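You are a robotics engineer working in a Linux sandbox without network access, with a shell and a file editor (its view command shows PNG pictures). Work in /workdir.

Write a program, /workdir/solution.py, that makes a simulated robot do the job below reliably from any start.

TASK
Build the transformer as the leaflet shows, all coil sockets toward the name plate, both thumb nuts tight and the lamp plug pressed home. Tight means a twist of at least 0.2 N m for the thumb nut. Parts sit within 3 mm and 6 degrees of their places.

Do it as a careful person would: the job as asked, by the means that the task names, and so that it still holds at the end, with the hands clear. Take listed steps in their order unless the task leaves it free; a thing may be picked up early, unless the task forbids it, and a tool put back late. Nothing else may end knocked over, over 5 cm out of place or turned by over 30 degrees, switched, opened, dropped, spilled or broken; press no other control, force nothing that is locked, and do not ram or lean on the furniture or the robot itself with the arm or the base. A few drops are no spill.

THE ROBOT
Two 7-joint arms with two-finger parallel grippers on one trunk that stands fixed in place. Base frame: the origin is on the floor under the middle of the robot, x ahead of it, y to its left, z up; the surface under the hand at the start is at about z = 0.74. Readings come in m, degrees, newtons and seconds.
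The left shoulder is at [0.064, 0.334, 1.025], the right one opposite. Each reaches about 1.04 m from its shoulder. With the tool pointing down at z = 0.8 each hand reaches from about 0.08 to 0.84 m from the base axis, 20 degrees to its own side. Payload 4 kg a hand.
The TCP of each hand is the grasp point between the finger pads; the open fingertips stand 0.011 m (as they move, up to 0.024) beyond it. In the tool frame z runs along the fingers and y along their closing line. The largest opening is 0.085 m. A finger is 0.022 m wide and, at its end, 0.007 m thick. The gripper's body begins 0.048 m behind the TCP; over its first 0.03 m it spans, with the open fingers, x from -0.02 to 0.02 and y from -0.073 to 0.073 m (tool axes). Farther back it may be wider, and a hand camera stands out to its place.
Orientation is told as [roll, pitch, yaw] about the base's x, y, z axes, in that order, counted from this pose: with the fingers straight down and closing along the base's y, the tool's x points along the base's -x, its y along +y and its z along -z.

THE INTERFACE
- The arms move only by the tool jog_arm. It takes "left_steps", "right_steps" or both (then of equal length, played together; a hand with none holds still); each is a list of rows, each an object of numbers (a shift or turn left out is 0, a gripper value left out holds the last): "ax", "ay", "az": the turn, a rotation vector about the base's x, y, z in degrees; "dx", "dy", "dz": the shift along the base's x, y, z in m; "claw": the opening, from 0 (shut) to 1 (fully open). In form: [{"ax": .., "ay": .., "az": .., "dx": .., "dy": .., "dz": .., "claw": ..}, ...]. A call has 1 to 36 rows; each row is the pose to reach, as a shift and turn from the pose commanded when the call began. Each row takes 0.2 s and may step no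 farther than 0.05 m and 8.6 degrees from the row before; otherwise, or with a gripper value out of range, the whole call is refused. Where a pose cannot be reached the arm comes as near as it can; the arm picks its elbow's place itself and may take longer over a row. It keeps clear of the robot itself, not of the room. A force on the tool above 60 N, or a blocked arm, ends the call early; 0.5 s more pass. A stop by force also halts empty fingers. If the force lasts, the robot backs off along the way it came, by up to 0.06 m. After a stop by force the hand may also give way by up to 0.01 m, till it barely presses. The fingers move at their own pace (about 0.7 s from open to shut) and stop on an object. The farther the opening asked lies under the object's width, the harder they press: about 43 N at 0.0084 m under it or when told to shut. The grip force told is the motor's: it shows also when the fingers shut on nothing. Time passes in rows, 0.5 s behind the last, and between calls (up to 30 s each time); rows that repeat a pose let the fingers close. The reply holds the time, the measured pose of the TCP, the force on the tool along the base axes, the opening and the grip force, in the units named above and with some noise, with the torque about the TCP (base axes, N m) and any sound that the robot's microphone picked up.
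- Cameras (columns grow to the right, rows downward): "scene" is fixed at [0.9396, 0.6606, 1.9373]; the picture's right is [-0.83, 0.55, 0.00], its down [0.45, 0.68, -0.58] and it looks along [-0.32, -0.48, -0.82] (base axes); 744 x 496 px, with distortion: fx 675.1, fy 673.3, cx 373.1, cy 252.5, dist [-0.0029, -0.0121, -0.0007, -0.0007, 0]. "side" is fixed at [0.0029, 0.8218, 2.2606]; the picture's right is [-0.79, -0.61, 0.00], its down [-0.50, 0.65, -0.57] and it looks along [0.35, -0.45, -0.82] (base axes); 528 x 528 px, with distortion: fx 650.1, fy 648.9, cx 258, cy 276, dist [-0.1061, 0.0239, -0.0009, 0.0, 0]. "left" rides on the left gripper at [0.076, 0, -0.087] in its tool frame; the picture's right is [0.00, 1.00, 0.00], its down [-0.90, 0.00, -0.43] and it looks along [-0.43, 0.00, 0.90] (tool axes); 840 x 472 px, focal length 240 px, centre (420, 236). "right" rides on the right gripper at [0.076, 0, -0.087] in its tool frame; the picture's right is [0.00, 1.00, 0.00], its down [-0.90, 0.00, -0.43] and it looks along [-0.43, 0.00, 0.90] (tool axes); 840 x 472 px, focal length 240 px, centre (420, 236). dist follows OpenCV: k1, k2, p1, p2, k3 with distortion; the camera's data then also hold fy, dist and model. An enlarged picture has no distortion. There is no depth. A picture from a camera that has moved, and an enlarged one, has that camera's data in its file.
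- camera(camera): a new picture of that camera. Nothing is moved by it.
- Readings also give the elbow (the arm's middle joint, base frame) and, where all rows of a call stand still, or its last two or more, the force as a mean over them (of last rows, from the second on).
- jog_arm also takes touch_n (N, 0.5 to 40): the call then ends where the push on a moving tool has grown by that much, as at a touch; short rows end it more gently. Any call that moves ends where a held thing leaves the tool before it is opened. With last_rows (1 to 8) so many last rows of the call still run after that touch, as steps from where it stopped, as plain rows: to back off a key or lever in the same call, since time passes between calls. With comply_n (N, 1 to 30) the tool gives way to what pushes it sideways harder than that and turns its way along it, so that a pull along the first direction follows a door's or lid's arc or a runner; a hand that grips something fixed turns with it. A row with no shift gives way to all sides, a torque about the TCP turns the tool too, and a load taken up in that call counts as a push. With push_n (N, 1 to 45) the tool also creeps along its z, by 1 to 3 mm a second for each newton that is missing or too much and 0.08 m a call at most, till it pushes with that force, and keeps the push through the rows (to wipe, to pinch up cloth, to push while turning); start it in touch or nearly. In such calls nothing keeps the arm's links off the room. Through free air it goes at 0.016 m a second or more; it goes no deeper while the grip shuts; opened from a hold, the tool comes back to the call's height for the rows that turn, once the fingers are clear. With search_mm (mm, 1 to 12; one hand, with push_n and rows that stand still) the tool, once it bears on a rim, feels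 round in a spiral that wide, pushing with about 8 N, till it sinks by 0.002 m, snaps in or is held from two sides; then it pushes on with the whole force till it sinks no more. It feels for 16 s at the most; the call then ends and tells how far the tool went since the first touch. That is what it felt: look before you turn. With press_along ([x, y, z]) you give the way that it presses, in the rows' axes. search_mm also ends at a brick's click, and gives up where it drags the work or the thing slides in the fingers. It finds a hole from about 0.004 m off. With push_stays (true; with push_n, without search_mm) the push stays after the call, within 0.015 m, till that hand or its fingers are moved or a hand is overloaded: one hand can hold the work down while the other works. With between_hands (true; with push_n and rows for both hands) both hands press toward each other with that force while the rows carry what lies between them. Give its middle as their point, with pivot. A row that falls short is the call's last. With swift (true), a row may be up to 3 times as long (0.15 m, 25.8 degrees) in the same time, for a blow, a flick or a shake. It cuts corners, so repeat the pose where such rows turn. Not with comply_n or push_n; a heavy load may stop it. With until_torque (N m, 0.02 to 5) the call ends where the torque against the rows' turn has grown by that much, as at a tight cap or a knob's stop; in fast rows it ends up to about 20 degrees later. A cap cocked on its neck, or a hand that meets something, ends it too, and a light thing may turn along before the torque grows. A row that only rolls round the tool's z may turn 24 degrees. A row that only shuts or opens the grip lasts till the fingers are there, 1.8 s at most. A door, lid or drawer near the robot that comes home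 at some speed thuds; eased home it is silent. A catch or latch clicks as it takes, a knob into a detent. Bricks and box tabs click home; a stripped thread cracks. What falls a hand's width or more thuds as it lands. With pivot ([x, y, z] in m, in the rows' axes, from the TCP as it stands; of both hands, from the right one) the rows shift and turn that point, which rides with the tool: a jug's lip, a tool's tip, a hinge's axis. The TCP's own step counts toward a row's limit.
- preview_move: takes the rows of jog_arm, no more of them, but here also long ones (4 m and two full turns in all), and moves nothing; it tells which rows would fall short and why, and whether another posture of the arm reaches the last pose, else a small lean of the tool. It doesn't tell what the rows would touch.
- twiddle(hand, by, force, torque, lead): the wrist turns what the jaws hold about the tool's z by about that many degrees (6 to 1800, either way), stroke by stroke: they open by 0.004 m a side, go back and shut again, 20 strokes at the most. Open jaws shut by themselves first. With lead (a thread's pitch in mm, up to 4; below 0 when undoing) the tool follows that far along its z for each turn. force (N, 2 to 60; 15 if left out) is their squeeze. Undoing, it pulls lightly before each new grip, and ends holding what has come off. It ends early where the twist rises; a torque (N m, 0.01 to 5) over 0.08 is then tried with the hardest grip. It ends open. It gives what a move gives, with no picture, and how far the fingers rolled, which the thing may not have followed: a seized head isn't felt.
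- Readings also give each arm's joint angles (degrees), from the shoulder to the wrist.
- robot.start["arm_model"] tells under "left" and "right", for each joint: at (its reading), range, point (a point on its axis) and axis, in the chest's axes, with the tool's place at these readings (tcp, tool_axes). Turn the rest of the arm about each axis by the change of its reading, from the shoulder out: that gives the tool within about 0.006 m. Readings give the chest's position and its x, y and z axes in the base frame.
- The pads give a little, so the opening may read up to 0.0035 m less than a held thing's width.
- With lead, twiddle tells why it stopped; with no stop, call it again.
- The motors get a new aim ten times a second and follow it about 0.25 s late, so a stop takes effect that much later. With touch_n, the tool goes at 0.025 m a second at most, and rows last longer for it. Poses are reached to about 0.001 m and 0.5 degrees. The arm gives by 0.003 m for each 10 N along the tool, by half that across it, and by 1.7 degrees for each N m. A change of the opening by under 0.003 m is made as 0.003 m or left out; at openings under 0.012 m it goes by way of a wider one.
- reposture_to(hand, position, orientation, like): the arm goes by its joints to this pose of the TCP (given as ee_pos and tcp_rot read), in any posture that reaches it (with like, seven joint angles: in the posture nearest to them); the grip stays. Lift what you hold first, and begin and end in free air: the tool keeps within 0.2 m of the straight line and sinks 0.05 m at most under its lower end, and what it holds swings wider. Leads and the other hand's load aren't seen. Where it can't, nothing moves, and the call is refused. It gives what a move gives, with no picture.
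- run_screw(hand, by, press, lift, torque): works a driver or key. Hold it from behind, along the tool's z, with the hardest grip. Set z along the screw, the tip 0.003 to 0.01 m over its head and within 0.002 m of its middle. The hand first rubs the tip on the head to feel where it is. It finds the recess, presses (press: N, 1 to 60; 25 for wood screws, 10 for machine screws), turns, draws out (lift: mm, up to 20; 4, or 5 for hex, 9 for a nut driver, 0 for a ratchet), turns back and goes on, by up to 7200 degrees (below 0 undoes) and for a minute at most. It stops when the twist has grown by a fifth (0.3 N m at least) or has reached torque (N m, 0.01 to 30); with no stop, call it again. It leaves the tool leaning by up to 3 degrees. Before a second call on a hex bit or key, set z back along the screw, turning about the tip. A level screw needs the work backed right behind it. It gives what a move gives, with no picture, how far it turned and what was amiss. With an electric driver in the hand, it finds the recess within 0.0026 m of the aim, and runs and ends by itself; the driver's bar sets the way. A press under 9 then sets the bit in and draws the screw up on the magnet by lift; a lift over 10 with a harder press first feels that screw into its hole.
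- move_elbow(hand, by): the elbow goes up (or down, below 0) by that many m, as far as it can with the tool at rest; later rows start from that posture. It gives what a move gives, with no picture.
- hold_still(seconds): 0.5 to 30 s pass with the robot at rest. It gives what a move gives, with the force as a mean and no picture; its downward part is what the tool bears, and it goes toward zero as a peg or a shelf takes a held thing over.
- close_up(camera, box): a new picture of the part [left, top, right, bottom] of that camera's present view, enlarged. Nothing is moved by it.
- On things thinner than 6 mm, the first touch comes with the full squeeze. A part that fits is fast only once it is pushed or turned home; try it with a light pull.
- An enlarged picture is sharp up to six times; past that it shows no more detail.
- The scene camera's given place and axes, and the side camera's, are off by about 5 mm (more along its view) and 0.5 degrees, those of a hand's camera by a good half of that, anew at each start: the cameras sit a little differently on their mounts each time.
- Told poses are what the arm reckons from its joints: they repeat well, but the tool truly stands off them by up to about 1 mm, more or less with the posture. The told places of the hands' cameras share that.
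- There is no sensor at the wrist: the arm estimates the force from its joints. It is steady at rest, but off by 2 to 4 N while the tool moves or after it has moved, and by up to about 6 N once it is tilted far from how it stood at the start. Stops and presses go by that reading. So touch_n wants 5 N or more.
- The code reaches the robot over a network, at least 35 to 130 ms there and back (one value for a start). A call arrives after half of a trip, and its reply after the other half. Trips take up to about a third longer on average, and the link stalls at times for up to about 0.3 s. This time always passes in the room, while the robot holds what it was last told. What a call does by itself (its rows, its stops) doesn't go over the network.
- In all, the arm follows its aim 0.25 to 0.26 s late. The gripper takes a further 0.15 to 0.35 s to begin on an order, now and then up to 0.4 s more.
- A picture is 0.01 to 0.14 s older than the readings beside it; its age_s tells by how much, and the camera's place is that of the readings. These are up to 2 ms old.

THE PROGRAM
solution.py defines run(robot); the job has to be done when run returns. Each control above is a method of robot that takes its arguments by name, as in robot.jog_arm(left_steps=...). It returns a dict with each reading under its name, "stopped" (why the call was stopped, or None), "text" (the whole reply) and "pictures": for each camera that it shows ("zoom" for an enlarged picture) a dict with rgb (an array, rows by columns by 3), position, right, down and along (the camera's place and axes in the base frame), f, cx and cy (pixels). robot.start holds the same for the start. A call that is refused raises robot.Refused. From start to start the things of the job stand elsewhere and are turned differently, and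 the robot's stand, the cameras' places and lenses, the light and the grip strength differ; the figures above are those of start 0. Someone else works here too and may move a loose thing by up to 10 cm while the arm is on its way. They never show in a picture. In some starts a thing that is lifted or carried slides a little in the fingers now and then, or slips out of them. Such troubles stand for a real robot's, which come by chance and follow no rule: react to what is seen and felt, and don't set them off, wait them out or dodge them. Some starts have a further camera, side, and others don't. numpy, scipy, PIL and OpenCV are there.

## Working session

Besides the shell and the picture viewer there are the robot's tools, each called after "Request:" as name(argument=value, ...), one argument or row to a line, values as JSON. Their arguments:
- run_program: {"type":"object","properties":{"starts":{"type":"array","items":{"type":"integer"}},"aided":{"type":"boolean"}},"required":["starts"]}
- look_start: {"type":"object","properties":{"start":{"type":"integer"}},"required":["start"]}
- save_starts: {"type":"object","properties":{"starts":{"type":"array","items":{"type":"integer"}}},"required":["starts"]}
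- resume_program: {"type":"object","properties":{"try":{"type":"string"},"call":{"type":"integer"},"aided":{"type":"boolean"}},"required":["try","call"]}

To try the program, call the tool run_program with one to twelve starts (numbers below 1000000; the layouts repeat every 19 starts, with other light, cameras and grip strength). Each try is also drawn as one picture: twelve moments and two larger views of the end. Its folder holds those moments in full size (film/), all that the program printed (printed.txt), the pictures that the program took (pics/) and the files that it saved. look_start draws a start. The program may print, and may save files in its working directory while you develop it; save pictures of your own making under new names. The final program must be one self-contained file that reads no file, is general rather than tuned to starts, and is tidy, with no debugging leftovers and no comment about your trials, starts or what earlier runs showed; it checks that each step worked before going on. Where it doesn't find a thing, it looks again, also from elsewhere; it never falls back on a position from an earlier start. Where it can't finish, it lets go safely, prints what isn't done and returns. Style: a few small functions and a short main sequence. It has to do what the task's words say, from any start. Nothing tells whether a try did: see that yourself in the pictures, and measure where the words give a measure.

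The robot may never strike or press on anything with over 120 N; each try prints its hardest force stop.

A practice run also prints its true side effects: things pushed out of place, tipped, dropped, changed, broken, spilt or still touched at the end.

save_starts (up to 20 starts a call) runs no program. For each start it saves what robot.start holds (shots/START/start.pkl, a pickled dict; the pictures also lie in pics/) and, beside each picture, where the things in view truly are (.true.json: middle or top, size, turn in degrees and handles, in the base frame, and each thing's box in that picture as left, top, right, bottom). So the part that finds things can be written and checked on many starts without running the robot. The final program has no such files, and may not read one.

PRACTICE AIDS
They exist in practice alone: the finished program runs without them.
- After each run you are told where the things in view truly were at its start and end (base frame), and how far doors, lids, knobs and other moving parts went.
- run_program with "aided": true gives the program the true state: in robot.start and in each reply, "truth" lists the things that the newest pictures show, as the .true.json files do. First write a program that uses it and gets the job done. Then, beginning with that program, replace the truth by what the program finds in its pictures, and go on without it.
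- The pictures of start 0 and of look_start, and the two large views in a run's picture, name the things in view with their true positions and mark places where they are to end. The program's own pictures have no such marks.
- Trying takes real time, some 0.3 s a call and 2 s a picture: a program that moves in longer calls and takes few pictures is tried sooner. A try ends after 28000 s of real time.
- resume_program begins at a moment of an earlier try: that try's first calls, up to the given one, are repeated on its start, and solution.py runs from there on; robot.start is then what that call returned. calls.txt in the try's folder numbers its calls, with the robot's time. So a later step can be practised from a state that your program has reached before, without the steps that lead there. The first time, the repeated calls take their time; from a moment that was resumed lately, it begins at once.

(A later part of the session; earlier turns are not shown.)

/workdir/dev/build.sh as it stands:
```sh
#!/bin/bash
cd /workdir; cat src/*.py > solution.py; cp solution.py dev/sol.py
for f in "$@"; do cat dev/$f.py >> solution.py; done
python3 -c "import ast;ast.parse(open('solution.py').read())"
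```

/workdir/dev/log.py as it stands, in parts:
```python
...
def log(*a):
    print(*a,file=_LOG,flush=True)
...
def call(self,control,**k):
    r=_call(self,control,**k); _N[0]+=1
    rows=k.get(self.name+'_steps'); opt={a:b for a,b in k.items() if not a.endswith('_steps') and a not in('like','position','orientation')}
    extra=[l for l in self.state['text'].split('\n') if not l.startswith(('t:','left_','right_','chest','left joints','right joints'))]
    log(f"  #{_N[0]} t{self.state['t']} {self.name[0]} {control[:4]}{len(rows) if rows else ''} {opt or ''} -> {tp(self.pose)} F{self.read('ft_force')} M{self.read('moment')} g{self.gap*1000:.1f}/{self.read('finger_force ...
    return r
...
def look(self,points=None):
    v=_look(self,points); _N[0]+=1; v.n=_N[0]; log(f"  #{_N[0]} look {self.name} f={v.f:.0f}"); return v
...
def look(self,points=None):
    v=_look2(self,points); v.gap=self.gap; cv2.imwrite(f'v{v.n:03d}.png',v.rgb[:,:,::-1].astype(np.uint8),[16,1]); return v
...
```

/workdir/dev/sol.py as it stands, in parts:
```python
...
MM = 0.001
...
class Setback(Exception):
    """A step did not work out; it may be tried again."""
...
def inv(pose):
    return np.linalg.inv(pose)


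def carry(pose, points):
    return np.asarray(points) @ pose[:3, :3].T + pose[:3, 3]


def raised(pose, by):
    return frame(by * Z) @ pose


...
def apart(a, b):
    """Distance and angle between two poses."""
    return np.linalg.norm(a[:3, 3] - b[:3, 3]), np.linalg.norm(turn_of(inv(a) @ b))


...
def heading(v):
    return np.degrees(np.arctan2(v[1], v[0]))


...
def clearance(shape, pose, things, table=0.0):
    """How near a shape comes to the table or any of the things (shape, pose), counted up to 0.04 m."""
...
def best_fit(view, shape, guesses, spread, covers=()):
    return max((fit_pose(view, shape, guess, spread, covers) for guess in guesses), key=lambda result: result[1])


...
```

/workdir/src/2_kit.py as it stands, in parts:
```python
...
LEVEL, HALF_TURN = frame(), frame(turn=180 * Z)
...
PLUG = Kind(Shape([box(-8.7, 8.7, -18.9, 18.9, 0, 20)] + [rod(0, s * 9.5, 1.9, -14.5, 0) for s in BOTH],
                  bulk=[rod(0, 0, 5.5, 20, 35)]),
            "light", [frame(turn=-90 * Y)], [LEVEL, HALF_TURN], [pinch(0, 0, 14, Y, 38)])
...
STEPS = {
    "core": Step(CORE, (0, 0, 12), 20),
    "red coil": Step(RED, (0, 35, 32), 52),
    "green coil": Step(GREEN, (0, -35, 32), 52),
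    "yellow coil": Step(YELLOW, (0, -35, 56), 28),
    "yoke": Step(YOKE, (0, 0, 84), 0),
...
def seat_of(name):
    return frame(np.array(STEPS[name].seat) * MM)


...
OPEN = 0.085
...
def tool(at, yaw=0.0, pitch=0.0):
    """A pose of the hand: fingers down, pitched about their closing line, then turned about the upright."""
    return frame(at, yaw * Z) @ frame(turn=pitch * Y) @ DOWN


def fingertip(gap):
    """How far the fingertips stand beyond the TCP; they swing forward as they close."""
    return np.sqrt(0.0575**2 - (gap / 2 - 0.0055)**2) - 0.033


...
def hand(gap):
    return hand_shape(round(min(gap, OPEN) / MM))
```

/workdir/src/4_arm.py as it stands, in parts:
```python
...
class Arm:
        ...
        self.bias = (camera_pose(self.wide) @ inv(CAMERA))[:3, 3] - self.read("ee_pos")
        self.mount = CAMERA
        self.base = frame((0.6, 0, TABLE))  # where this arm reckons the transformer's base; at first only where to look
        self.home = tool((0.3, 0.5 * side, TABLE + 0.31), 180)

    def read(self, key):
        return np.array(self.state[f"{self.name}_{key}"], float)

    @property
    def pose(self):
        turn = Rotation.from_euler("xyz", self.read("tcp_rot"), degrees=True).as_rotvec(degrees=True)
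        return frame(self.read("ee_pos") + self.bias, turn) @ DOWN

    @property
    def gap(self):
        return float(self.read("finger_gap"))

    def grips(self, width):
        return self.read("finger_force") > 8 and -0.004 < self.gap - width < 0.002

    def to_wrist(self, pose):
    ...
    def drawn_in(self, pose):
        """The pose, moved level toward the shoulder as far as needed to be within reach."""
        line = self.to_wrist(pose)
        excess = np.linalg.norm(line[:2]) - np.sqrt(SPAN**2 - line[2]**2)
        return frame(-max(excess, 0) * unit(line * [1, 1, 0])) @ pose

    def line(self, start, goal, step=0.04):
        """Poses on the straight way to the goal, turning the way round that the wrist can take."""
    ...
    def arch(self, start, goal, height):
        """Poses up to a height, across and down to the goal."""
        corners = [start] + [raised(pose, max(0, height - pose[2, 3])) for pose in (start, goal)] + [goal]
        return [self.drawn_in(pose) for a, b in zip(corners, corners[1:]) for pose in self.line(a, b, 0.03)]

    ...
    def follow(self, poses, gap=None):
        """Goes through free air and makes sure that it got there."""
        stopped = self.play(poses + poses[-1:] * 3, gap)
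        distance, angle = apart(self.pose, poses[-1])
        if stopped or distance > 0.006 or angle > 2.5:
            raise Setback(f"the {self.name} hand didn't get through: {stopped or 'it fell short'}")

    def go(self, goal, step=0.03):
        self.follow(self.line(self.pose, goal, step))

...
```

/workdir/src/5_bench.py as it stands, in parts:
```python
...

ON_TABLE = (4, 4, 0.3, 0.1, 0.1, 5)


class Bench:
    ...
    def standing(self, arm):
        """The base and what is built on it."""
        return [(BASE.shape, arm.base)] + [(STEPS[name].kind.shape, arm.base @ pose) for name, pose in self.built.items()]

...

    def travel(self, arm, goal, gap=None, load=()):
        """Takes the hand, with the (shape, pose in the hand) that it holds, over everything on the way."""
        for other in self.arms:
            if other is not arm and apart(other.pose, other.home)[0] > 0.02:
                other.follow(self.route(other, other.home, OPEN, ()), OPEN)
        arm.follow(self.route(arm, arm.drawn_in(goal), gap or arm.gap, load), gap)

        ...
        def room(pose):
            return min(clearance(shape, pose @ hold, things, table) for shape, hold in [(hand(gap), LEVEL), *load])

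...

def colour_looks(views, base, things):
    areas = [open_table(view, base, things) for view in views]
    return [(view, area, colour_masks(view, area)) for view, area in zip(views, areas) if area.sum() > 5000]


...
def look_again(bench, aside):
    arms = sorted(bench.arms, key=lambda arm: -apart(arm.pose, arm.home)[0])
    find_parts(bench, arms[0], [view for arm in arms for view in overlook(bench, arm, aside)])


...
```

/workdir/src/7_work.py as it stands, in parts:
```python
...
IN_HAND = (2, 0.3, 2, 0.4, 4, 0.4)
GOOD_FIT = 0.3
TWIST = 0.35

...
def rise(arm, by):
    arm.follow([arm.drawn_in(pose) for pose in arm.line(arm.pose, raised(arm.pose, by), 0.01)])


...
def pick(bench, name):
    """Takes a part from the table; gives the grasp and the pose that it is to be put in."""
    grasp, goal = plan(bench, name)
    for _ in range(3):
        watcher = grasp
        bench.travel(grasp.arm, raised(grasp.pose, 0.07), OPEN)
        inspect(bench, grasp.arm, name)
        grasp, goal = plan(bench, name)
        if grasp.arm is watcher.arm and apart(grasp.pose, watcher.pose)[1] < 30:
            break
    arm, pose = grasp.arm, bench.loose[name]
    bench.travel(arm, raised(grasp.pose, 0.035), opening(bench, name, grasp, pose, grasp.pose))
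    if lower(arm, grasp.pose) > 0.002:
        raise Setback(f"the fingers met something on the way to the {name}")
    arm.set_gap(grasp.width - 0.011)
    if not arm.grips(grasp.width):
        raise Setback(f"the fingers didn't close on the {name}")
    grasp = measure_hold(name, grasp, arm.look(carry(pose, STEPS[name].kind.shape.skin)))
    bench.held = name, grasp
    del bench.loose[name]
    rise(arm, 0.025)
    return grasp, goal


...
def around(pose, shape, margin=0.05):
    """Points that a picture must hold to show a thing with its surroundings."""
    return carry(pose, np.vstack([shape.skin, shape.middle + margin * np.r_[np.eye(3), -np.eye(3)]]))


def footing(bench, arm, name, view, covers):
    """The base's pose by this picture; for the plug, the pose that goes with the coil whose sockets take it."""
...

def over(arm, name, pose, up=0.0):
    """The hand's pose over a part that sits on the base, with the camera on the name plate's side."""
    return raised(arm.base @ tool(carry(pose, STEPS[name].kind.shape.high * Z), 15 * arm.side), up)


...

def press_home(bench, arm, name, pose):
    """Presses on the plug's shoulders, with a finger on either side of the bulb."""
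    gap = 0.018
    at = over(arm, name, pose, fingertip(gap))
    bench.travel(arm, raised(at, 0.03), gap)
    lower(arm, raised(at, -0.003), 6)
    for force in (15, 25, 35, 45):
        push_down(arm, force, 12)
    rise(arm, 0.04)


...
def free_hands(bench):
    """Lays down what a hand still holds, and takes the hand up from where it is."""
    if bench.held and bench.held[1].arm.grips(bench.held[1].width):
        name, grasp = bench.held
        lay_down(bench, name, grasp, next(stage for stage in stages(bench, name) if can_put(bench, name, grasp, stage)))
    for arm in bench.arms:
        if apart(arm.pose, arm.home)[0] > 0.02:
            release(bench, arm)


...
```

View /tmp/m.png

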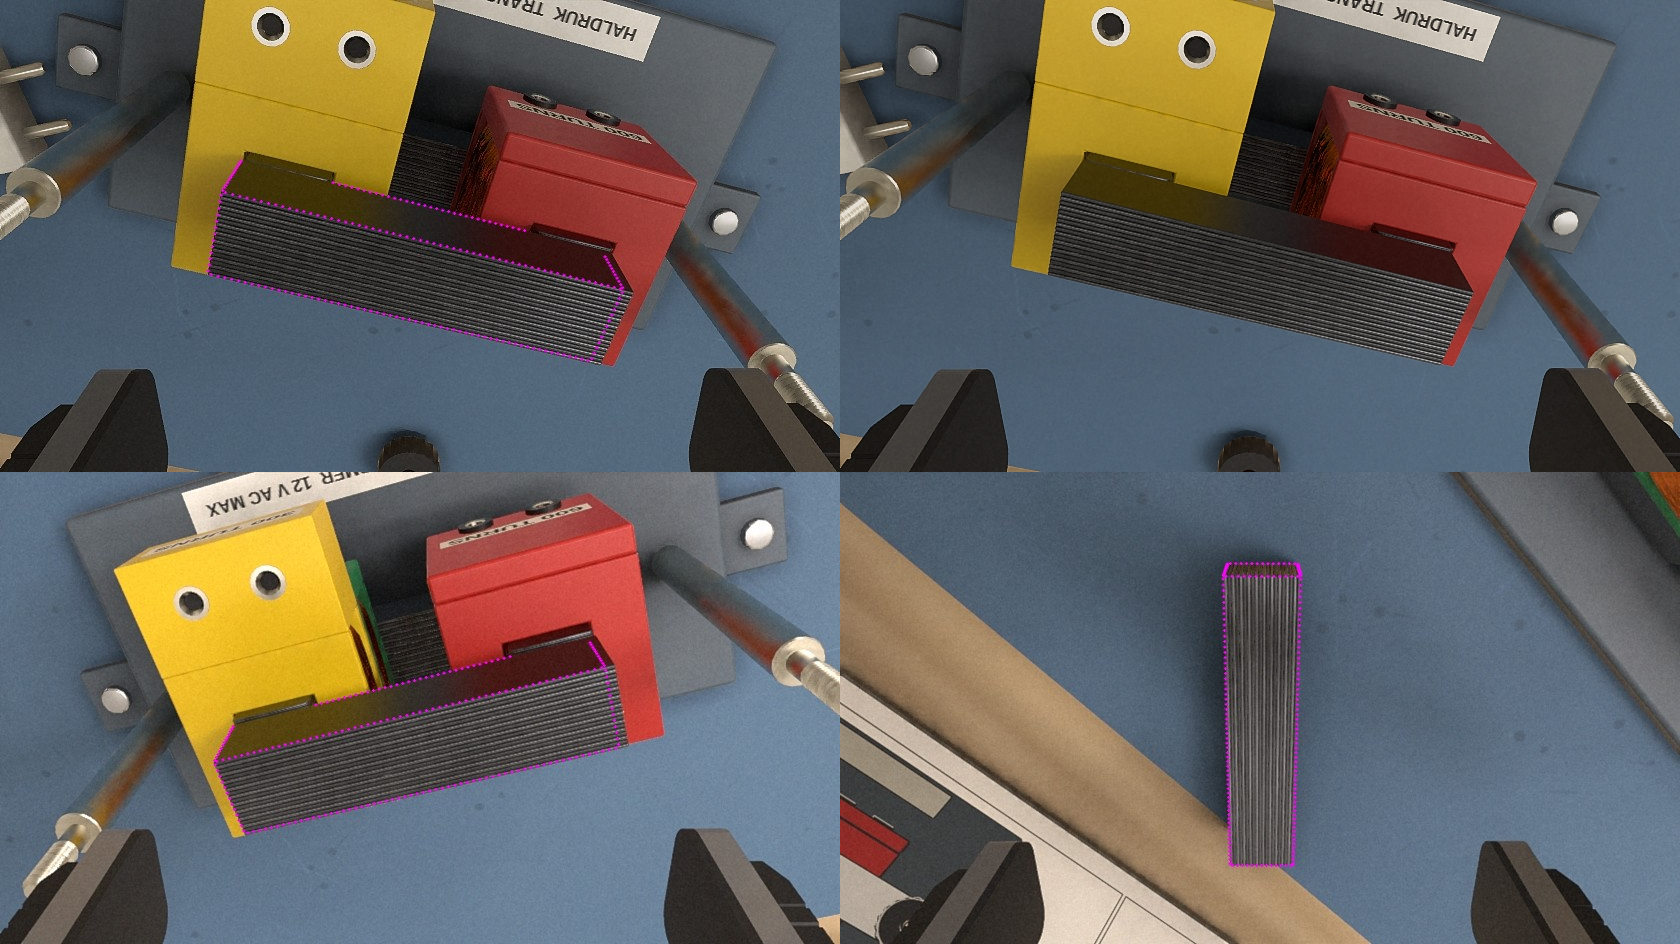

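```bash
cd /workdir && python3 - <<'EOF'
p='src/5_bench.py'; s=open(p).read()
a=s.index("    def travel("); b=s.index("def colour_looks")
s=s[:a]+'''    def room(self, arm, pose, gap, load):
        """The free space round the hand and round its load, a list of (shape, pose in the hand)."""
        things = self.things(arm)
        return min(clearance(shape, pose @ hold, things, arm.base[2, 3]) for shape, hold in [(hand(gap), LEVEL), *load])

    def clear(self, arm, pose, gap=OPEN, load=()):
        """The pose, raised till the hand is well clear of everything."""
        for up in np.arange(0, 0.3, 0.005):
            if self.room(arm, arm.drawn_in(raised(pose, up)), gap, load) > MARGIN:
                return arm.drawn_in(raised(pose, up))
        raise Setback(f"the {arm.name} hand has no room")

    def travel(self, arm, goal, gap=None, load=()):
        """Takes the hand up, over everything on the way and down to the goal; the other hand makes way first."""
        for other in self.arms:
            if other is not arm:
                self.park(other)
        self.cross(arm, goal, gap, load)

    def park(self, arm):
        if not arm.parked:
            self.cross(arm, arm.home, OPEN, ())

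    def cross(self, arm, goal, gap, load):
        start, end = (self.clear(arm, pose, gap or arm.gap, load) for pose in (arm.pose, goal))
        if start[2, 3] > arm.pose[2, 3]:
            arm.go(start, 0.015)
        for height in np.arange(min(start[2, 3], end[2, 3]), arm.base[2, 3] + 0.4, 0.02):
            path = arm.arch(start, end, height)
            if all(self.room(arm, pose, gap or arm.gap, load) > MARGIN - 0.003 for pose in path[::-1]):
                return arm.follow(path + [arm.drawn_in(pose) for pose in arm.line(end, goal, 0.015)], gap)
        raise Setback(f"the {arm.name} hand has no free way")


'''+s[b:]
s=s.replace("ON_TABLE = (4, 4, 0.3, 0.1, 0.1, 5)\n","ON_TABLE = (4, 4, 0.3, 0.1, 0.1, 5)\nMARGIN = 0.02\n")
s=s.replace("arms = sorted(bench.arms, key=lambda arm: -apart(arm.pose, arm.home)[0])","arms = sorted(bench.arms, key=lambda arm: arm.parked)")
open(p,'w').write(s)

p='src/4_arm.py'; s=open(p).read()
s=s.replace('''    def grips(self, width):''','''    @property
    def parked(self):
        return apart(self.pose, self.home)[0] < 0.02

    def grips(self, width):''')
s=s.replace('''        self.follow(self.line(self.pose, goal, step))''','''        self.follow([self.drawn_in(pose) for pose in self.line(self.pose, goal, step)])''')
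open(p,'w').write(s)

p='src/7_work.py'; s=open(p).read()
s=s.replace('''    arm.follow([arm.drawn_in(pose) for pose in arm.line(arm.pose, raised(arm.pose, by), 0.01)])''','''    arm.go(raised(arm.pose, by), 0.01)''')
s=s.replace("bench.travel(grasp.arm, raised(grasp.pose, 0.07), OPEN)","bench.travel(grasp.arm, bench.clear(grasp.arm, raised(grasp.pose, 0.07)), OPEN)")
a=s.index("def over("); b=s.index("def press_home")
s=s[:a]+'''def over(arm, name, pose, yaw, up):
    """The hand's pose over a part that sits on the base."""
    return raised(tool(carry(arm.base @ pose, STEPS[name].kind.shape.high * Z), yaw), up)


def see_in_seat(bench, name):
    """The arm that looked and the part's pose, in the base's axes, if it is in its seat or on the way in."""
    step, seat = STEPS[name], seat_of(name)
    arm, shape = min(bench.arms, key=lambda arm: arm.parked), step.kind.shape
    yaw = FRONTAL * arm.side if step.kind is PLUG else heading(arm.pose[:, 1]) - 90
    bench.travel(arm, bench.clear(arm, over(arm, name, seat, yaw, 0.055)), OPEN)
    view = arm.look(around(arm.base @ seat, shape))
    base = footing(bench, arm, name, view, [(shape, arm.base @ seat)])
    guesses = [base @ raised(seat, up * MM) for up in range(0, step.slide + 1, 5)]
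    pose, quality = best_fit(view, shape, guesses, GUIDED if step.slide else LAID, bench.standing(arm))
    if quality < GOOD_FIT:
        raise Setback(f"the {name} isn't seen in its place")
    return arm, inv(base) @ pose


'''+s[b:]
s=s.replace("over(arm, name, pose, fingertip(gap))","over(arm, name, pose, FRONTAL * arm.side, fingertip(gap))")
s=s.replace("GOOD_FIT = 0.3\n","GUIDED, LAID = (0.2, 0.2, 2, 0.3, 0.5, 2), (2, 2, 0.1, 0.1, 0.1, 2)\nFRONTAL = 15  # the hand's yaw with its camera on the name plate's side\nGOOD_FIT = 0.3\n")
s=s.replace("        if apart(arm.pose, arm.home)[0] > 0.02:\n            release","        if not arm.parked:\n            release")
s=s.replace("        if apart(arm.pose, arm.home)[0] > 0.02:\n            bench.travel(arm, arm.home, OPEN)","        bench.park(arm)")
open(p,'w').write(s)
p='dev/log.py'; s=open(p).read()
s=s.replace("'left joints','right joints'","'left joints','right joints','stops so far'")
open(p,'w').write(s)
EOF
cat > dev/sum.sh <<'EOF'
#!/bin/bash
for d in /workdir/runs/$1_*; do echo "--- $(basename $d) $(grep -E '^  #.* t[0-9]' $d/log.txt | tail -1 | cut -d' ' -f3-4) built $(grep -c '^built' $d/log.txt)"; grep -E "^>>|\|S" $d/log.txt | grep -v "torque asked" | sed -E 's/ q\[[^]]*\]//; s/ M\[[^]]*\]//; s/the force on the tool changed.*/touch/' | cut -c1-${2:-230}; done
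EOF
chmod +x dev/sum.sh; dev/build.sh log
```

```text
(no output)
```

Request:
run_program(
  starts=[1,2,3,4],
)

```text
start 1: the program ran to its end; ended at 1040 s after 293 calls; force stops 0; side effects: none; picture: runs/016_start1/film.png
truly, at the start (base frame, m): horseshoe core middle [0.771, 0.247, 0.776], turned -102.0 degrees; red coil middle [0.734, -0.102, 0.764], turned 105.0 degrees; green coil middle [0.666, -0.333, 0.752], turned -83.0 degrees; yellow coil middle [0.555, -0.224, 0.752], turned -178.0 degrees; iron yoke middle [0.571, 0.213, 0.75], turned -70.0 degrees; clamp bar middle [0.419, 0.047, 0.745], turned 41.0 degrees; thumb nut middle [0.73, 0.414, 0.747], turned -146.0 degrees; thumb nut middle [0.771, 0.071, 0.747], turned -164.0 degrees; lamp plug middle [0.66, -0.102, 0.749], turned 27.0 degrees
truly, at the end (base frame, m): horseshoe core middle [0.635, 0.04, 0.788], turned 90.0 degrees; red coil middle [0.632, 0.075, 0.796], turned -90.0 degrees; green coil middle [0.632, 0.005, 0.784], turned -90.0 degrees; yellow coil middle [0.622, 0.006, 0.808], turned -91.0 degrees; iron yoke middle [0.634, 0.04, 0.834], turned -89.0 degrees; clamp bar middle [0.636, 0.041, 0.849], turned 90.0 degrees; thumb nut middle [0.635, 0.122, 0.861], turned 180.0 degrees; thumb nut middle [0.635, -0.042, 0.861], turned -176.0 degrees; lamp plug middle [0.596, 0.006, 0.831], turned 89.0 degrees; blue resistor middle [0.537, 0.657, 0.765], turned -90.0 degrees; white link plug middle [0.599, 0.657, 0.765], turned -90.0 degrees
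clamp bar: the clamp bar doesn't sit right
lamp plug: the right hand didn't get through: it fell short
lamp plug: the left hand didn't get through: stopped in row 7 (left hand): the held thing left the tool; the commanded pose is now the measured one
lamp plug: the right hand didn't get through: it fell short
gave up: the left hand didn't get through: stopped in row 7 (left hand): the held thing left the tool; the commanded pose is now the measured one

start 2: the program ran to its end; ended at 938 s after 255 calls; force stops 0; side effects: none; picture: runs/016_start2/film.png
truly, at the start (base frame, m): horseshoe core middle [0.611, 0.287, 0.776], turned -110.0 degrees; red coil middle [0.761, 0.161, 0.764], turned -90.0 degrees; green coil middle [0.364, -0.095, 0.752], turned 73.0 degrees; yellow coil middle [0.558, -0.379, 0.752], turned 26.0 degrees; iron yoke middle [0.717, -0.173, 0.75], turned -136.0 degrees; clamp bar middle [0.483, 0.069, 0.745], turned 37.0 degrees; thumb nut middle [0.543, 0.175, 0.747], turned 176.0 degrees; thumb nut middle [0.526, -0.288, 0.747], turned 155.0 degrees; lamp plug middle [0.371, -0.244, 0.749], turned -58.0 degrees
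truly, at the end (base frame, m): horseshoe core middle [0.585, -0.11, 0.788], turned 90.0 degrees; red coil middle [0.582, -0.076, 0.796], turned -90.0 degrees; green coil middle [0.582, -0.146, 0.784], turned -90.0 degrees; yellow coil middle [0.572, -0.145, 0.808], turned -90.0 degrees; iron yoke middle [0.586, -0.11, 0.834], turned 90.0 degrees; clamp bar middle [0.584, -0.109, 0.849], turned 90.0 degrees; thumb nut middle [0.585, -0.028, 0.861], turned 109.0 degrees; thumb nut middle [0.585, -0.192, 0.861], turned -128.0 degrees; lamp plug middle [0.546, -0.145, 0.831], turned 90.0 degrees; blue resistor middle [0.487, 0.507, 0.765], turned -90.0 degrees; white link plug middle [0.549, 0.507, 0.765], turned -90.0 degrees; parts holder middle [0.58, 0.54, 0.75], turned -90.0 degrees; black transistor middle [0.611, 0.509, 0.765], turned -90.0 degrees
lamp plug: the left hand didn't get through: stopped in row 6 (left hand): the held thing left the tool; the commanded pose is now the measured one
lamp plug: the right hand didn't get through: stopped in row 6 (right hand): the held thing left the tool; the commanded pose is now the measured one
lamp plug: the left hand didn't get through: stopped in row 6 (left hand): the held thing left the tool; the commanded pose is now the measured one
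gave up: the right hand didn't get through: stopped in row 6 (right hand): the held thing left the tool; the commanded pose is now the measured one

start 3: the program ran to its end; ended at 998 s after 270 calls; force stops 0; side effects: none; picture: runs/016_start3/film.png
truly, at the start (base frame, m): horseshoe core middle [0.671, -0.087, 0.776], turned -94.0 degrees; red coil middle [0.549, 0.117, 0.764], turned 151.0 degrees; green coil middle [0.554, -0.244, 0.752], turned -156.0 degrees; yellow coil middle [0.437, -0.186, 0.752], turned 104.0 degrees; iron yoke middle [0.629, 0.293, 0.75], turned 34.0 degrees; clamp bar middle [0.373, 0.118, 0.745], turned -31.0 degrees; thumb nut middle [0.727, 0.103, 0.747], turned 115.0 degrees; thumb nut middle [0.462, -0.076, 0.747], turned -100.0 degrees; lamp plug middle [0.624, -0.471, 0.749], turned -176.0 degrees; lamp holder middle [0.64, -0.34, 0.75], turned -90.0 degrees
truly, at the end (base frame, m): horseshoe core middle [0.586, -0.06, 0.788], turned -90.0 degrees; red coil middle [0.582, -0.025, 0.796], turned -90.0 degrees; green coil middle [0.583, -0.096, 0.784], turned -90.0 degrees; yellow coil middle [0.572, -0.094, 0.808], turned -91.0 degrees; iron yoke middle [0.586, -0.06, 0.834], turned -90.0 degrees; clamp bar middle [0.585, -0.061, 0.849], turned -90.0 degrees; thumb nut middle [0.585, 0.022, 0.861], turned 165.0 degrees; thumb nut middle [0.585, -0.142, 0.861], turned -110.0 degrees; lamp plug middle [0.546, -0.094, 0.831], turned 89.0 degrees; blue resistor middle [0.487, 0.557, 0.765], turned -90.0 degrees; white link plug middle [0.549, 0.557, 0.765], turned -90.0 degrees; parts holder middle [0.58, 0.59, 0.75], turned -90.0 degrees; black transistor middle [0.611, 0.559, 0.765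], turned -90.0 degrees
lamp plug: the left hand didn't get through: stopped in row 5 (left hand): the held thing left the tool; the commanded pose is now the measured one
lamp plug: the right hand didn't get through: stopped in row 6 (right hand): the held thing left the tool; the commanded pose is now the measured one
lamp plug: the left hand didn't get through: stopped in row 6 (left hand): the held thing left the tool; the commanded pose is now the measured one
gave up: the right hand didn't get through: stopped in row 6 (right hand): the held thing left the tool; the commanded pose is now the measured one

start 4: the program ran to its end; ended at 972 s after 259 calls; force stops 0; side effects: none; picture: runs/016_start4/film.png
truly, at the start (base frame, m): horseshoe core middle [0.606, 0.326, 0.776], turned 36.0 degrees; red coil middle [0.631, 0.429, 0.764], turned 10.0 degrees; green coil middle [0.533, 0.215, 0.752], turned -1.0 degrees; yellow coil middle [0.487, -0.087, 0.752], turned -106.0 degrees; iron yoke middle [0.775, 0.228, 0.75], turned -9.0 degrees; clamp bar middle [0.761, -0.027, 0.745], turned 111.0 degrees; thumb nut middle [0.496, 0.312, 0.747], turned 50.0 degrees; thumb nut middle [0.468, -0.184, 0.747], turned -11.0 degrees; lamp plug middle [0.544, -0.307, 0.749], turned -110.0 degrees; lamp holder middle [0.69, -0.24, 0.75], turned -90.0 degrees; blue resistor middle [0.537, 0.657, 0.765], turned -90.0 degrees
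truly, at the end (base frame, m): horseshoe core middle [0.635, 0.04, 0.788], turned -90.0 degrees; red coil middle [0.632, 0.075, 0.796], turned -90.0 degrees; green coil middle [0.632, 0.004, 0.784], turned -90.0 degrees; yellow coil middle [0.622, 0.005, 0.808], turned -90.0 degrees; iron yoke middle [0.635, 0.04, 0.834], turned -90.0 degrees; clamp bar middle [0.635, 0.041, 0.849], turned 90.0 degrees; thumb nut middle [0.635, 0.122, 0.861], turned 104.0 degrees; thumb nut middle [0.635, -0.042, 0.861], turned -30.0 degrees; lamp plug middle [0.596, 0.005, 0.831], turned 90.0 degrees; blue resistor middle [0.537, 0.657, 0.765], turned -90.0 degrees; white link plug middle [0.599, 0.657, 0.765], turned -90.0 degrees
lamp plug: the left hand didn't get through: stopped in row 6 (left hand): the held thing left the tool; the commanded pose is now the measured one
lamp plug: the right hand didn't get through: stopped in row 6 (right hand): the held thing left the tool; the commanded pose is now the measured one
lamp plug: the left hand didn't get through: stopped in row 5 (left hand): the held thing left the tool; the commanded pose is now the measured one
gave up: the right hand didn't get through: it fell short
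```

```bash
cd /workdir; dev/sum.sh 016
```

```text
--- 016_start1 #293 t1039.8 built 8
  #127 t286.6 l jog_13 {'touch_n': 18} -> [636.8  37.6 891.6] [ 0.2  0.4 89.8] F[ 0.7 -1.5  1.3] g22.1/44.1 stopped in row 7 (left hand): touch
  #128 t292.1 l jog_3 {'push_n': 15, 'press_along': [0, 0, -1], 'search_mm': 4} -> [636.8  41.8 869.4] [ 0.2 -0.3 90. ] F[ 0.2 -1.1  0.5] g22.1/43.1 the left tool went since the first touch: [0.0006, 0.004, -0.0223] stopped in row
>> clamp bar: the clamp bar doesn't sit right
>> lamp plug: the right hand didn't get through: it fell short
  #244 t916.0 l jog_8  -> [595.5   5.2 870.7] [ 0.2  0.3 15.3] F[-0.1 -1.1 -0.3] g18.5/0.5 stopped in row 7 (left hand): the held thing left the tool; the commanded pose is now the measured one |S
>> lamp plug: the left hand didn't get through: stopped in row 7 (left hand): the held thing left the tool; the commanded pose is now the measured one
>> lamp plug: the right hand didn't get through: it fell short
  #289 t1028.8 l jog_8  -> [595.2   5.2 870.1] [ 0.2 -0.2 15. ] F[-0.8 -0.3 -0.1] g16.0/0.1 stopped in row 7 (left hand): the held thing left the tool; the commanded pose is now the measured one |S
>> gave up: the left hand didn't get through: stopped in row 7 (left hand): the held thing left the tool; the commanded pose is now the measured one
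--- 016_start2 #255 t938.3 built 8
  #183 t760.3 l jog_8  -> [ 544.9 -146.   866.7] [ 0.1  0.3 14.7] F[-0.7  0.3 -0.8] g17.0/0.1 stopped in row 6 (left hand): the held thing left the tool; the commanded pose is now the measured one |S
>> lamp plug: the left hand didn't get through: stopped in row 6 (left hand): the held thing left the tool; the commanded pose is now the measured one
  #206 t816.0 r jog_8  -> [ 544.8 -145.7  877. ] [  0.1   0.1 -15.2] F[-1.4 -0.9 -2.4] g18.5/0.1 stopped in row 6 (right hand): the held thing left the tool; the commanded pose is now the measured one |S
>> lamp plug: the right hand didn't get through: stopped in row 6 (right hand): the held thing left the tool; the commanded pose is now the measured one
  #229 t872.4 l jog_8  -> [ 543.  -146.2  868.1] [-0.1 -0.1 14.8] F[-0.9 -0.2 -1.8] g18.5/0.6 stopped in row 6 (left hand): the held thing left the tool; the commanded pose is now the measured one |S
>> lamp plug: the left hand didn't get through: stopped in row 6 (left hand): the held thing left the tool; the commanded pose is now the measured one
  #251 t926.5 r jog_8  -> [ 543.9 -144.6  877.2] [  0.3  -0.1 -15.1] F[ 0.  -0.2 -1.1] g18.9/0.1 stopped in row 6 (right hand): the held thing left the tool; the commanded pose is now the measured one |S
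>> gave up: the right hand didn't get through: stopped in row 6 (right hand): the held thing left the tool; the commanded pose is now the measured one
--- 016_start3 #270 t998.3 built 8
  #187 t783.6 l jog_3 {'push_n': 15, 'press_along': [0, 0, -1], 'search_mm': 4} -> [526.9 -94.9 844.8] [ -0.9 -61.5   0.9] F[-1.4  0.6  3.4] g38.0/44.4 the left tool went since the first touch: [-0.0011, -0.0002, -0.0053] stopped 
  #198 t813.0 l jog_8  -> [544.3 -94.3 869.3] [ 0.   0.1 14.8] F[-0.4 -1.3  1.3] g18.4/0.1 stopped in row 5 (left hand): the held thing left the tool; the commanded pose is now the measured one |S
>> lamp plug: the left hand didn't get through: stopped in row 5 (left hand): the held thing left the tool; the commanded pose is now the measured one
  #221 t870.5 r jog_8  -> [544.9 -95.4 875.8] [ -0.1   0.3 -15.1] F[-1.  -0.4 -2.4] g18.4/0.0 stopped in row 6 (right hand): the held thing left the tool; the commanded pose is now the measured one |S
>> lamp plug: the right hand didn't get through: stopped in row 6 (right hand): the held thing left the tool; the commanded pose is now the measured one
  #244 t929.5 l jog_8  -> [544.2 -93.8 871.2] [ 0.1 -0.1 15.4] F[-0.6 -0.3  1.8] g18.4/0.1 stopped in row 6 (left hand): the held thing left the tool; the commanded pose is now the measured one |S
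>> lamp plug: the left hand didn't get through: stopped in row 6 (left hand): the held thing left the tool; the commanded pose is now the measured one
  #266 t986.0 r jog_8  -> [543.9 -94.6 875.3] [  0.    0.1 -14.9] F[-0.9  0.2 -0.8] g18.8/0.0 stopped in row 6 (right hand): the held thing left the tool; the commanded pose is now the measured one |S
>> gave up: the right hand didn't get through: stopped in row 6 (right hand): the held thing left the tool; the commanded pose is now the measured one
--- 016_start4 #259 t972.3 built 8
  #176 t765.4 l jog_3 {'push_n': 15, 'press_along': [0, 0, -1], 'search_mm': 4} -> [578.7   8.6 849.1] [ -4.3 -46.2   0.8] F[-2.6  1.4  4.8] g38.1/47.2 the left tool went since the first touch: [0.0008, 0.0047, -0.0099] stopped in
  #187 t793.3 l jog_8  -> [594.9   5.4 872.9] [-0.1 -0.2 14.7] F[-0.7  0.1  0.1] g18.5/0.1 stopped in row 6 (left hand): the held thing left the tool; the commanded pose is now the measured one |S
>> lamp plug: the left hand didn't get through: stopped in row 6 (left hand): the held thing left the tool; the commanded pose is now the measured one
  #210 t848.9 r jog_8  -> [596.2   5.4 869.7] [ -0.1   0.1 -14.9] F[-0.2 -0.1  0.3] g18.5/0.0 stopped in row 6 (right hand): the held thing left the tool; the commanded pose is now the measured one |S
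>> lamp plug: the right hand didn't get through: stopped in row 6 (right hand): the held thing left the tool; the commanded pose is now the measured one
  #233 t905.6 l jog_8  -> [594.    4.4 871.8] [-0.1  0.1 15.4] F[-1.3 -1.3  1.5] g19.2/0.1 stopped in row 5 (left hand): the held thing left the tool; the commanded pose is now the measured one |S
>> lamp plug: the left hand didn't get through: stopped in row 5 (left hand): the held thing left the tool; the commanded pose is now the measured one
>> gave up: the right hand didn't get through: it fell short
```

```bash
cd /workdir && f(){ sed -n '/== lamp/,/>> lamp/p;/>> lamp/q' runs/016_start$1/log.txt | tail -$2 | sed -E "s/ M\[[^]]*\]//; s/, 'press_along': \[0, 0, -1\]//" | grep -v "fit PLUG q=0.[0-2]" | cut -c1-210; }; f 1 32; echo; f 2 22; echo; f 4 27
```

```text
  #201 t814.9 r jog_14 {'touch_n': 10} -> [ 665.6 -113.9  763. ] [ -0.   45.  -62.5] F[-2.4  0.1  4.2] g56.5/0.1 q[-4, 82, -24, 31, -16, 88, 117] 
  #202 t816.9 r jog_4  -> [ 665.6 -113.9  763.2] [ -0.   45.  -62.5] F[-2.5  0.1  4.7] g38.0/42.5 q[-4, 82, -24, 31, -16, 88, 117] 
  #203 look right f=953
     fit PLUG q=0.83 x=[-1.87 -0.17  3.31 -0.25 -0.79 -0.08] n=155 0.0s
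  #204 t818.8 r jog_6  -> [ 666.1 -114.   788.4] [ -0.   45.  -62.5] F[-3.1 -0.4  1.1] g38.0/41.5 q[-4, 80, -25, 31, -16, 90, 115] 
  #205 t820.1 r jog_4  -> [ 665.8 -114.   797.9] [ -0.   45.  -62.5] F[-3.2  0.2  0.6] g38.0/42.2 q[-4, 79, -25, 31, -16, 90, 115] 
  #206 t825.4 r jog_22  -> [576.3   5.4 889.5] [ -0.6 -43.7   0.1] F[-4.7 -0.8  0.8] g38.0/42.4 q[63, 39, 23, 104, 64, 20, 73] 
  #207 t826.7 r jog_4  -> [576.3   5.4 889.4] [ -0.6 -43.7   0.1] F[-4.7 -0.4  0.5] g38.0/42.5 q[63, 39, 23, 104, 64, 20, 73] 
  #208 look right f=550
     fit PLUG q=0.55 x=[ 1.73  0.16 -1.59  0.04 -2.4  -0.09] n=172 0.0s
     fit YELLOW q=0.92 x=[ 0.88  0.36  0.55  0.07 -0.31 -0.1 ] n=247 0.1s
  #209 t828.7 r jog_6  -> [580.4   6.6 866.3] [  0.5 -42.2  -0.4] F[-4.4 -0.5  1.3] g38.0/42.0 q[62, 41, 23, 104, 65, 16, 72] 
  #210 t831.0 r jog_9 {'touch_n': 18} -> [580.7   6.7 855.1] [ -0.3 -42.    0.1] F[-5.  -0.4  7.5] g38.0/42.4 q[63, 43, 24, 104, 66, 16, 70] 
  #211 t833.2 r jog_4  -> [580.7   6.8 855.3] [ -0.3 -42.1   0.1] F[-3.4  0.4  1.6] g46.8/0.0 q[63, 43, 24, 104, 66, 16, 70] 
  #212 t835.6 r jog_9  -> [580.6   6.5 902.4] [ -0.3 -42.1   0.1] F[-3.5 -0.8 -1. ] g46.8/0.0 q[58, 37, 16, 102, 60, 23, 81] 
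  #213 t839.2 r jog_12  -> [594.8   5.9 909.1] [ -0.2   0.1 -15. ] F[-1.9  0.2  0.9] g85.3/0.1 q[24, 52, -20, 52, 16, 78, 125] 
  #214 look right f=794
     fit YELLOW q=0.84 x=[-0.65  0.62  0.68  0.02 -0.35 -0.28] n=168 0.0s
     fit PLUG q=0.43 x=[-0.22  0.38 -5.46 -0.02 -0.34  0.19] n=89 0.0s
     fit PLUG q=0.87 x=[0.86 0.23 6.77 0.07 0.77 0.02] n=120 0.0s
     fit PLUG q=0.87 x=[0.85 0.23 1.84 0.14 0.74 0.06] n=120 0.0s
     fit PLUG q=0.87 x=[ 0.83  0.23 -3.07  0.13  0.73  0.06] n=120 0.0s
   in seat [ 0.7  0.2 11.8] [0.06 0.77 0.02]
checkpoint 214
  #215 t842.3 r jog_7  -> [596.2   5.7 919.9] [ -0.2   0.1 -15. ] F[-1.6  1.   0.7] g18.5/0.0 q[24, 52, -20, 50, 16, 80, 125] 
  #216 t845.5 r jog_13 {'touch_n': 6} -> [596.6   5.9 886.7] [  0.2  -0.  -14.9] F[-1.4  0.8  3.9] g18.5/0.2 q[24, 54, -20, 54, 17, 75, 124] 
  #217 t848.4 r jog_12 {'push_n': 15} -> [595.9   6.1 868.5] [  0.3  -0.  -15. ] F[-4.9  0.1 13.5] g18.9/1.2 q[24, 54, -20, 56, 17, 72, 124] 
  #218 t851.4 r jog_12 {'push_n': 25} -> [595.5   6.7 862.8] [  0.2  -0.2 -15.1] F[-8.1 -2.9 24.8] g18.9/3.0 q[24, 55, -20, 56, 17, 71, 124] heard: snap 
  #219 t854.3 r jog_12 {'push_n': 35} -> [595.4   6.1 862.5] [  0.2  -0.7 -15.3] F[-12.3  -5.9  34.4] g16.8/7.2 q[24, 54, -20, 57, 17, 71, 123] 
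  #220 t857.3 r jog_12 {'push_n': 45} -> [595.4   6.1 862.5] [  0.3  -0.8 -15.3] F[-16.8  -7.9  44.8] g16.8/7.2 q[24, 54, -20, 57, 17, 70, 123] 
  #221 t859.4 r jog_8  -> [596.4   5.4 872.3] [ -0.    0.  -14.8] F[-3.  -0.3  0.7] g18.1/0.0 q[24, 54, -20, 55, 17, 73, 124] 
>> lamp plug: the right hand didn't get through: it fell short

     fit YELLOW q=0.79 x=[ 1.48  0.18 -0.21  0.11 -0.03  0.02] n=257 0.1s
  #171 t730.1 l jog_6  -> [ 528.  -145.5  863.3] [ -0.4 -58.6   0.2] F[-3.3 -0.6 -0.6] g38.1/46.9 q[53, 56, -24, 91, 99, 67, 44] 
  #172 t732.5 l jog_9 {'touch_n': 18} -> [ 528.6 -145.9  852.4] [  0.1 -58.6  -0.1] F[-5.   0.3  6.9] g38.1/46.9 q[53, 57, -23, 91, 100, 67, 43] 
  #173 t734.6 l jog_4  -> [ 528.6 -145.9  852.5] [  0.1 -58.7  -0.1] F[-3.3 -0.6  0.7] g47.7/0.3 q[53, 57, -23, 91, 100, 67, 43] 
  #174 t737.0 l jog_9  -> [ 528.7 -145.2  898.5] [  0.5 -58.   -0.4] F[-4.4  0.3 -2. ] g47.7/0.0 q[52, 52, -24, 90, 95, 67, 49] 
  #175 t741.0 l jog_14  -> [ 543.7 -145.3  908.5] [-0.4 -0.2 14.8] F[-0.7 -1.1 -1. ] g85.1/0.0 q[34, 65, -47, 33, 42, 91, 108] 
  #176 look left f=767
     fit YELLOW q=0.80 x=[-0.49 -0.91  0.48  0.07 -0.34  0.18] n=174 0.0s
     fit PLUG q=0.49 x=[-0.28 -0.45 -6.7  -0.02 -0.34 -0.31] n=93 0.0s
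     fit PLUG q=0.81 x=[ 0.2  -0.38  6.74 -0.08 -0.02 -0.07] n=130 0.0s
     fit PLUG q=0.81 x=[ 0.18 -0.39  1.82 -0.08 -0.06 -0.07] n=130 0.0s
     fit PLUG q=0.81 x=[ 0.17 -0.4  -3.11 -0.08 -0.08 -0.07] n=130 0.0s
   in seat [ 0.2 -0.4 11.7] [-0.08 -0.02 -0.07]
checkpoint 176
  #177 t743.9 l jog_7  -> [ 544.5 -145.1  919.8] [ 0.1 -0.1 15.4] F[-0.1  0.  -0.5] g18.5/0.0 q[35, 65, -47, 30, 42, 93, 108] 
  #178 t747.0 l jog_13 {'touch_n': 6} -> [ 544.2 -145.5  886.6] [ 0.1 -0.1 14.9] F[-0.8 -0.2  0.1] g18.5/0.0 q[34, 66, -47, 35, 42, 89, 107] 
  #179 t750.0 l jog_12 {'push_n': 15} -> [ 543.5 -146.6  869.7] [ 0.  0. 15.] F[-4.6  3.1 14.2] g18.9/1.3 q[33, 67, -46, 36, 42, 86, 106] 
  #180 t752.9 l jog_12 {'push_n': 25} -> [ 544.  -146.9  867.2] [-0.3 -0.4 15.1] F[-6.   4.2 24.6] g18.9/3.4 q[33, 67, -46, 37, 42, 85, 106] 
  #181 t755.9 l jog_12 {'push_n': 35} -> [ 545.7 -146.9  863.5] [-0.5 -0.6 15.3] F[-7.   6.5 34.9] g15.9/4.8 q[33, 67, -46, 38, 42, 85, 106] heard: snap 
  #182 t758.8 l jog_12 {'push_n': 45} -> [ 545.7 -147.1  863.4] [-0.5 -0.7 15.3] F[-9.6  9.1 44.9] g16.3/6.4 q[33, 67, -46, 38, 42, 85, 106] 
  #183 t760.3 l jog_8  -> [ 544.9 -146.   866.7] [ 0.1  0.3 14.7] F[-0.7  0.3 -0.8] g17.0/0.1 q[33, 67, -46, 36, 41, 86, 107] stopped in row 6 (left hand): the held thing left the tool; the commanded pose is no
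>> lamp plug: the left hand didn't get through: stopped in row 6 (left hand): the held thing left the tool; the commanded pose is now the measured one

  #171 t742.4 l jog_22  -> [568.4 -56.5 877.9] [  0.  -26.7  31.8] F[-0.1  0.1  2.1] g38.1/47.5 q[30, 57, -44, 66, 65, 79, 68] 
  #172 t745.0 l jog_10  -> [576.6   4.6 889.9] [ -0.4 -44.6   0.2] F[-1.9  0.7  0.3] g38.1/47.3 q[21, 45, -41, 105, 98, 56, 59] 
  #173 look left f=530
     fit PLUG q=0.61 x=[ 0.23  0.1   0.04  0.   -3.41  0.1 ] n=172 0.0s
     fit YELLOW q=0.93 x=[ 0.68  0.01 -0.61 -0.22 -0.27  0.13] n=248 0.1s
  #174 t747.0 l jog_6  -> [579.5   3.6 866.1] [  0.4 -41.5  -0.4] F[-3.2  1.1  4.2] g38.1/46.8 q[20, 47, -41, 103, 96, 54, 62] 
  #175 t749.4 l jog_9 {'touch_n': 18} -> [577.8   3.6 859.3] [ -0.  -41.9   0.3] F[-4.4  2.1 13.4] g38.1/47.2 q[20, 48, -41, 104, 98, 55, 59] 
  #176 t765.4 l jog_3 {'push_n': 15, 'search_mm': 4} -> [578.7   8.6 849.1] [ -4.3 -46.2   0.8] F[-2.6  1.4  4.8] g38.1/47.2 q[20, 49, -38, 110, 111, 54, 46] the left tool went since the first touch: [0.0008, 0
  #177 t767.1 l jog_4  -> [578.7   8.6 849.2] [ -4.3 -46.2   0.9] F[-2.7  1.3  3.3] g47.6/0.0 q[20, 49, -38, 110, 111, 54, 46] 
  #178 t769.5 l jog_9  -> [578.8   8.4 899. ] [ -4.3 -46.2   0.9] F[-2.4 -0.5  0.4] g47.6/0.1 q[19, 42, -40, 109, 103, 52, 54] 
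  #179 t773.3 l jog_13  -> [595.8   4.3 909.2] [-0.1  0.1 15.1] F[-1.7 -0.1  1.6] g85.1/0.0 q[12, 60, -56, 53, 45, 85, 111] 
  #180 look left f=777
     fit YELLOW q=0.88 x=[-0.57  0.71  0.08 -0.04 -0.91 -2.06] n=296 0.1s
     fit PLUG q=0.70 x=[-0.06  0.59  7.25  0.18 -0.58  1.47] n=142 0.0s
     fit PLUG q=0.71 x=[-0.08  0.6   2.48  0.23 -0.64  1.47] n=142 0.0s
     fit PLUG q=0.71 x=[-0.11  0.59 -2.28  0.3  -0.68  1.41] n=142 0.0s
     fit PLUG q=0.70 x=[-0.13  0.6  -7.09  0.37 -0.75  1.41] n=142 0.0s
   in seat [0.  0.7 7.5] [ 0.26 -0.63  1.47]
checkpoint 180
  #181 t776.7 l jog_7  -> [594.2   4.9 916.8] [-0.1  0.1 15.1] F[-2.6 -0.4  0.9] g18.5/0.1 q[12, 59, -56, 53, 45, 86, 111] 
  #182 t780.1 l jog_14 {'touch_n': 6} -> [595.    5.3 884.1] [-0.1  0.1 15.1] F[-1.1  0.   2.4] g18.5/0.0 q[12, 61, -55, 56, 46, 82, 110] 
  #183 t783.0 l jog_12 {'push_n': 15} -> [593.9   3.7 869. ] [-0.  -0.1 15. ] F[-4.9  0.2 15.5] g18.5/0.3 q[12, 62, -54, 57, 46, 80, 110] 
  #184 t786.0 l jog_12 {'push_n': 25} -> [594.    3.2 868. ] [ 0.  -0.4 15.2] F[-6.7  1.9 24.9] g18.9/2.2 q[12, 62, -54, 57, 46, 79, 109] 
  #185 t788.9 l jog_12 {'push_n': 35} -> [594.5   2.1 863.4] [-0.2 -0.5 14.9] F[-9.6  2.  35. ] g16.1/3.9 q[12, 62, -53, 58, 47, 79, 109] heard: snap 
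  #186 t791.9 l jog_12 {'push_n': 45} -> [594.2   1.9 863.2] [-0.3 -0.8 15. ] F[-11.2   2.4  44.4] g16.1/4.3 q[12, 62, -53, 58, 47, 78, 109] 
  #187 t793.3 l jog_8  -> [594.9   5.4 872.9] [-0.1 -0.2 14.7] F[-0.7  0.1  0.1] g18.5/0.1 q[12, 61, -53, 57, 46, 80, 110] stopped in row 6 (left hand): the held thing left the tool; the commanded pose is now t
>> lamp plug: the left hand didn't get through: stopped in row 6 (left hand): the held thing left the tool; the commanded pose is now the measured one
```

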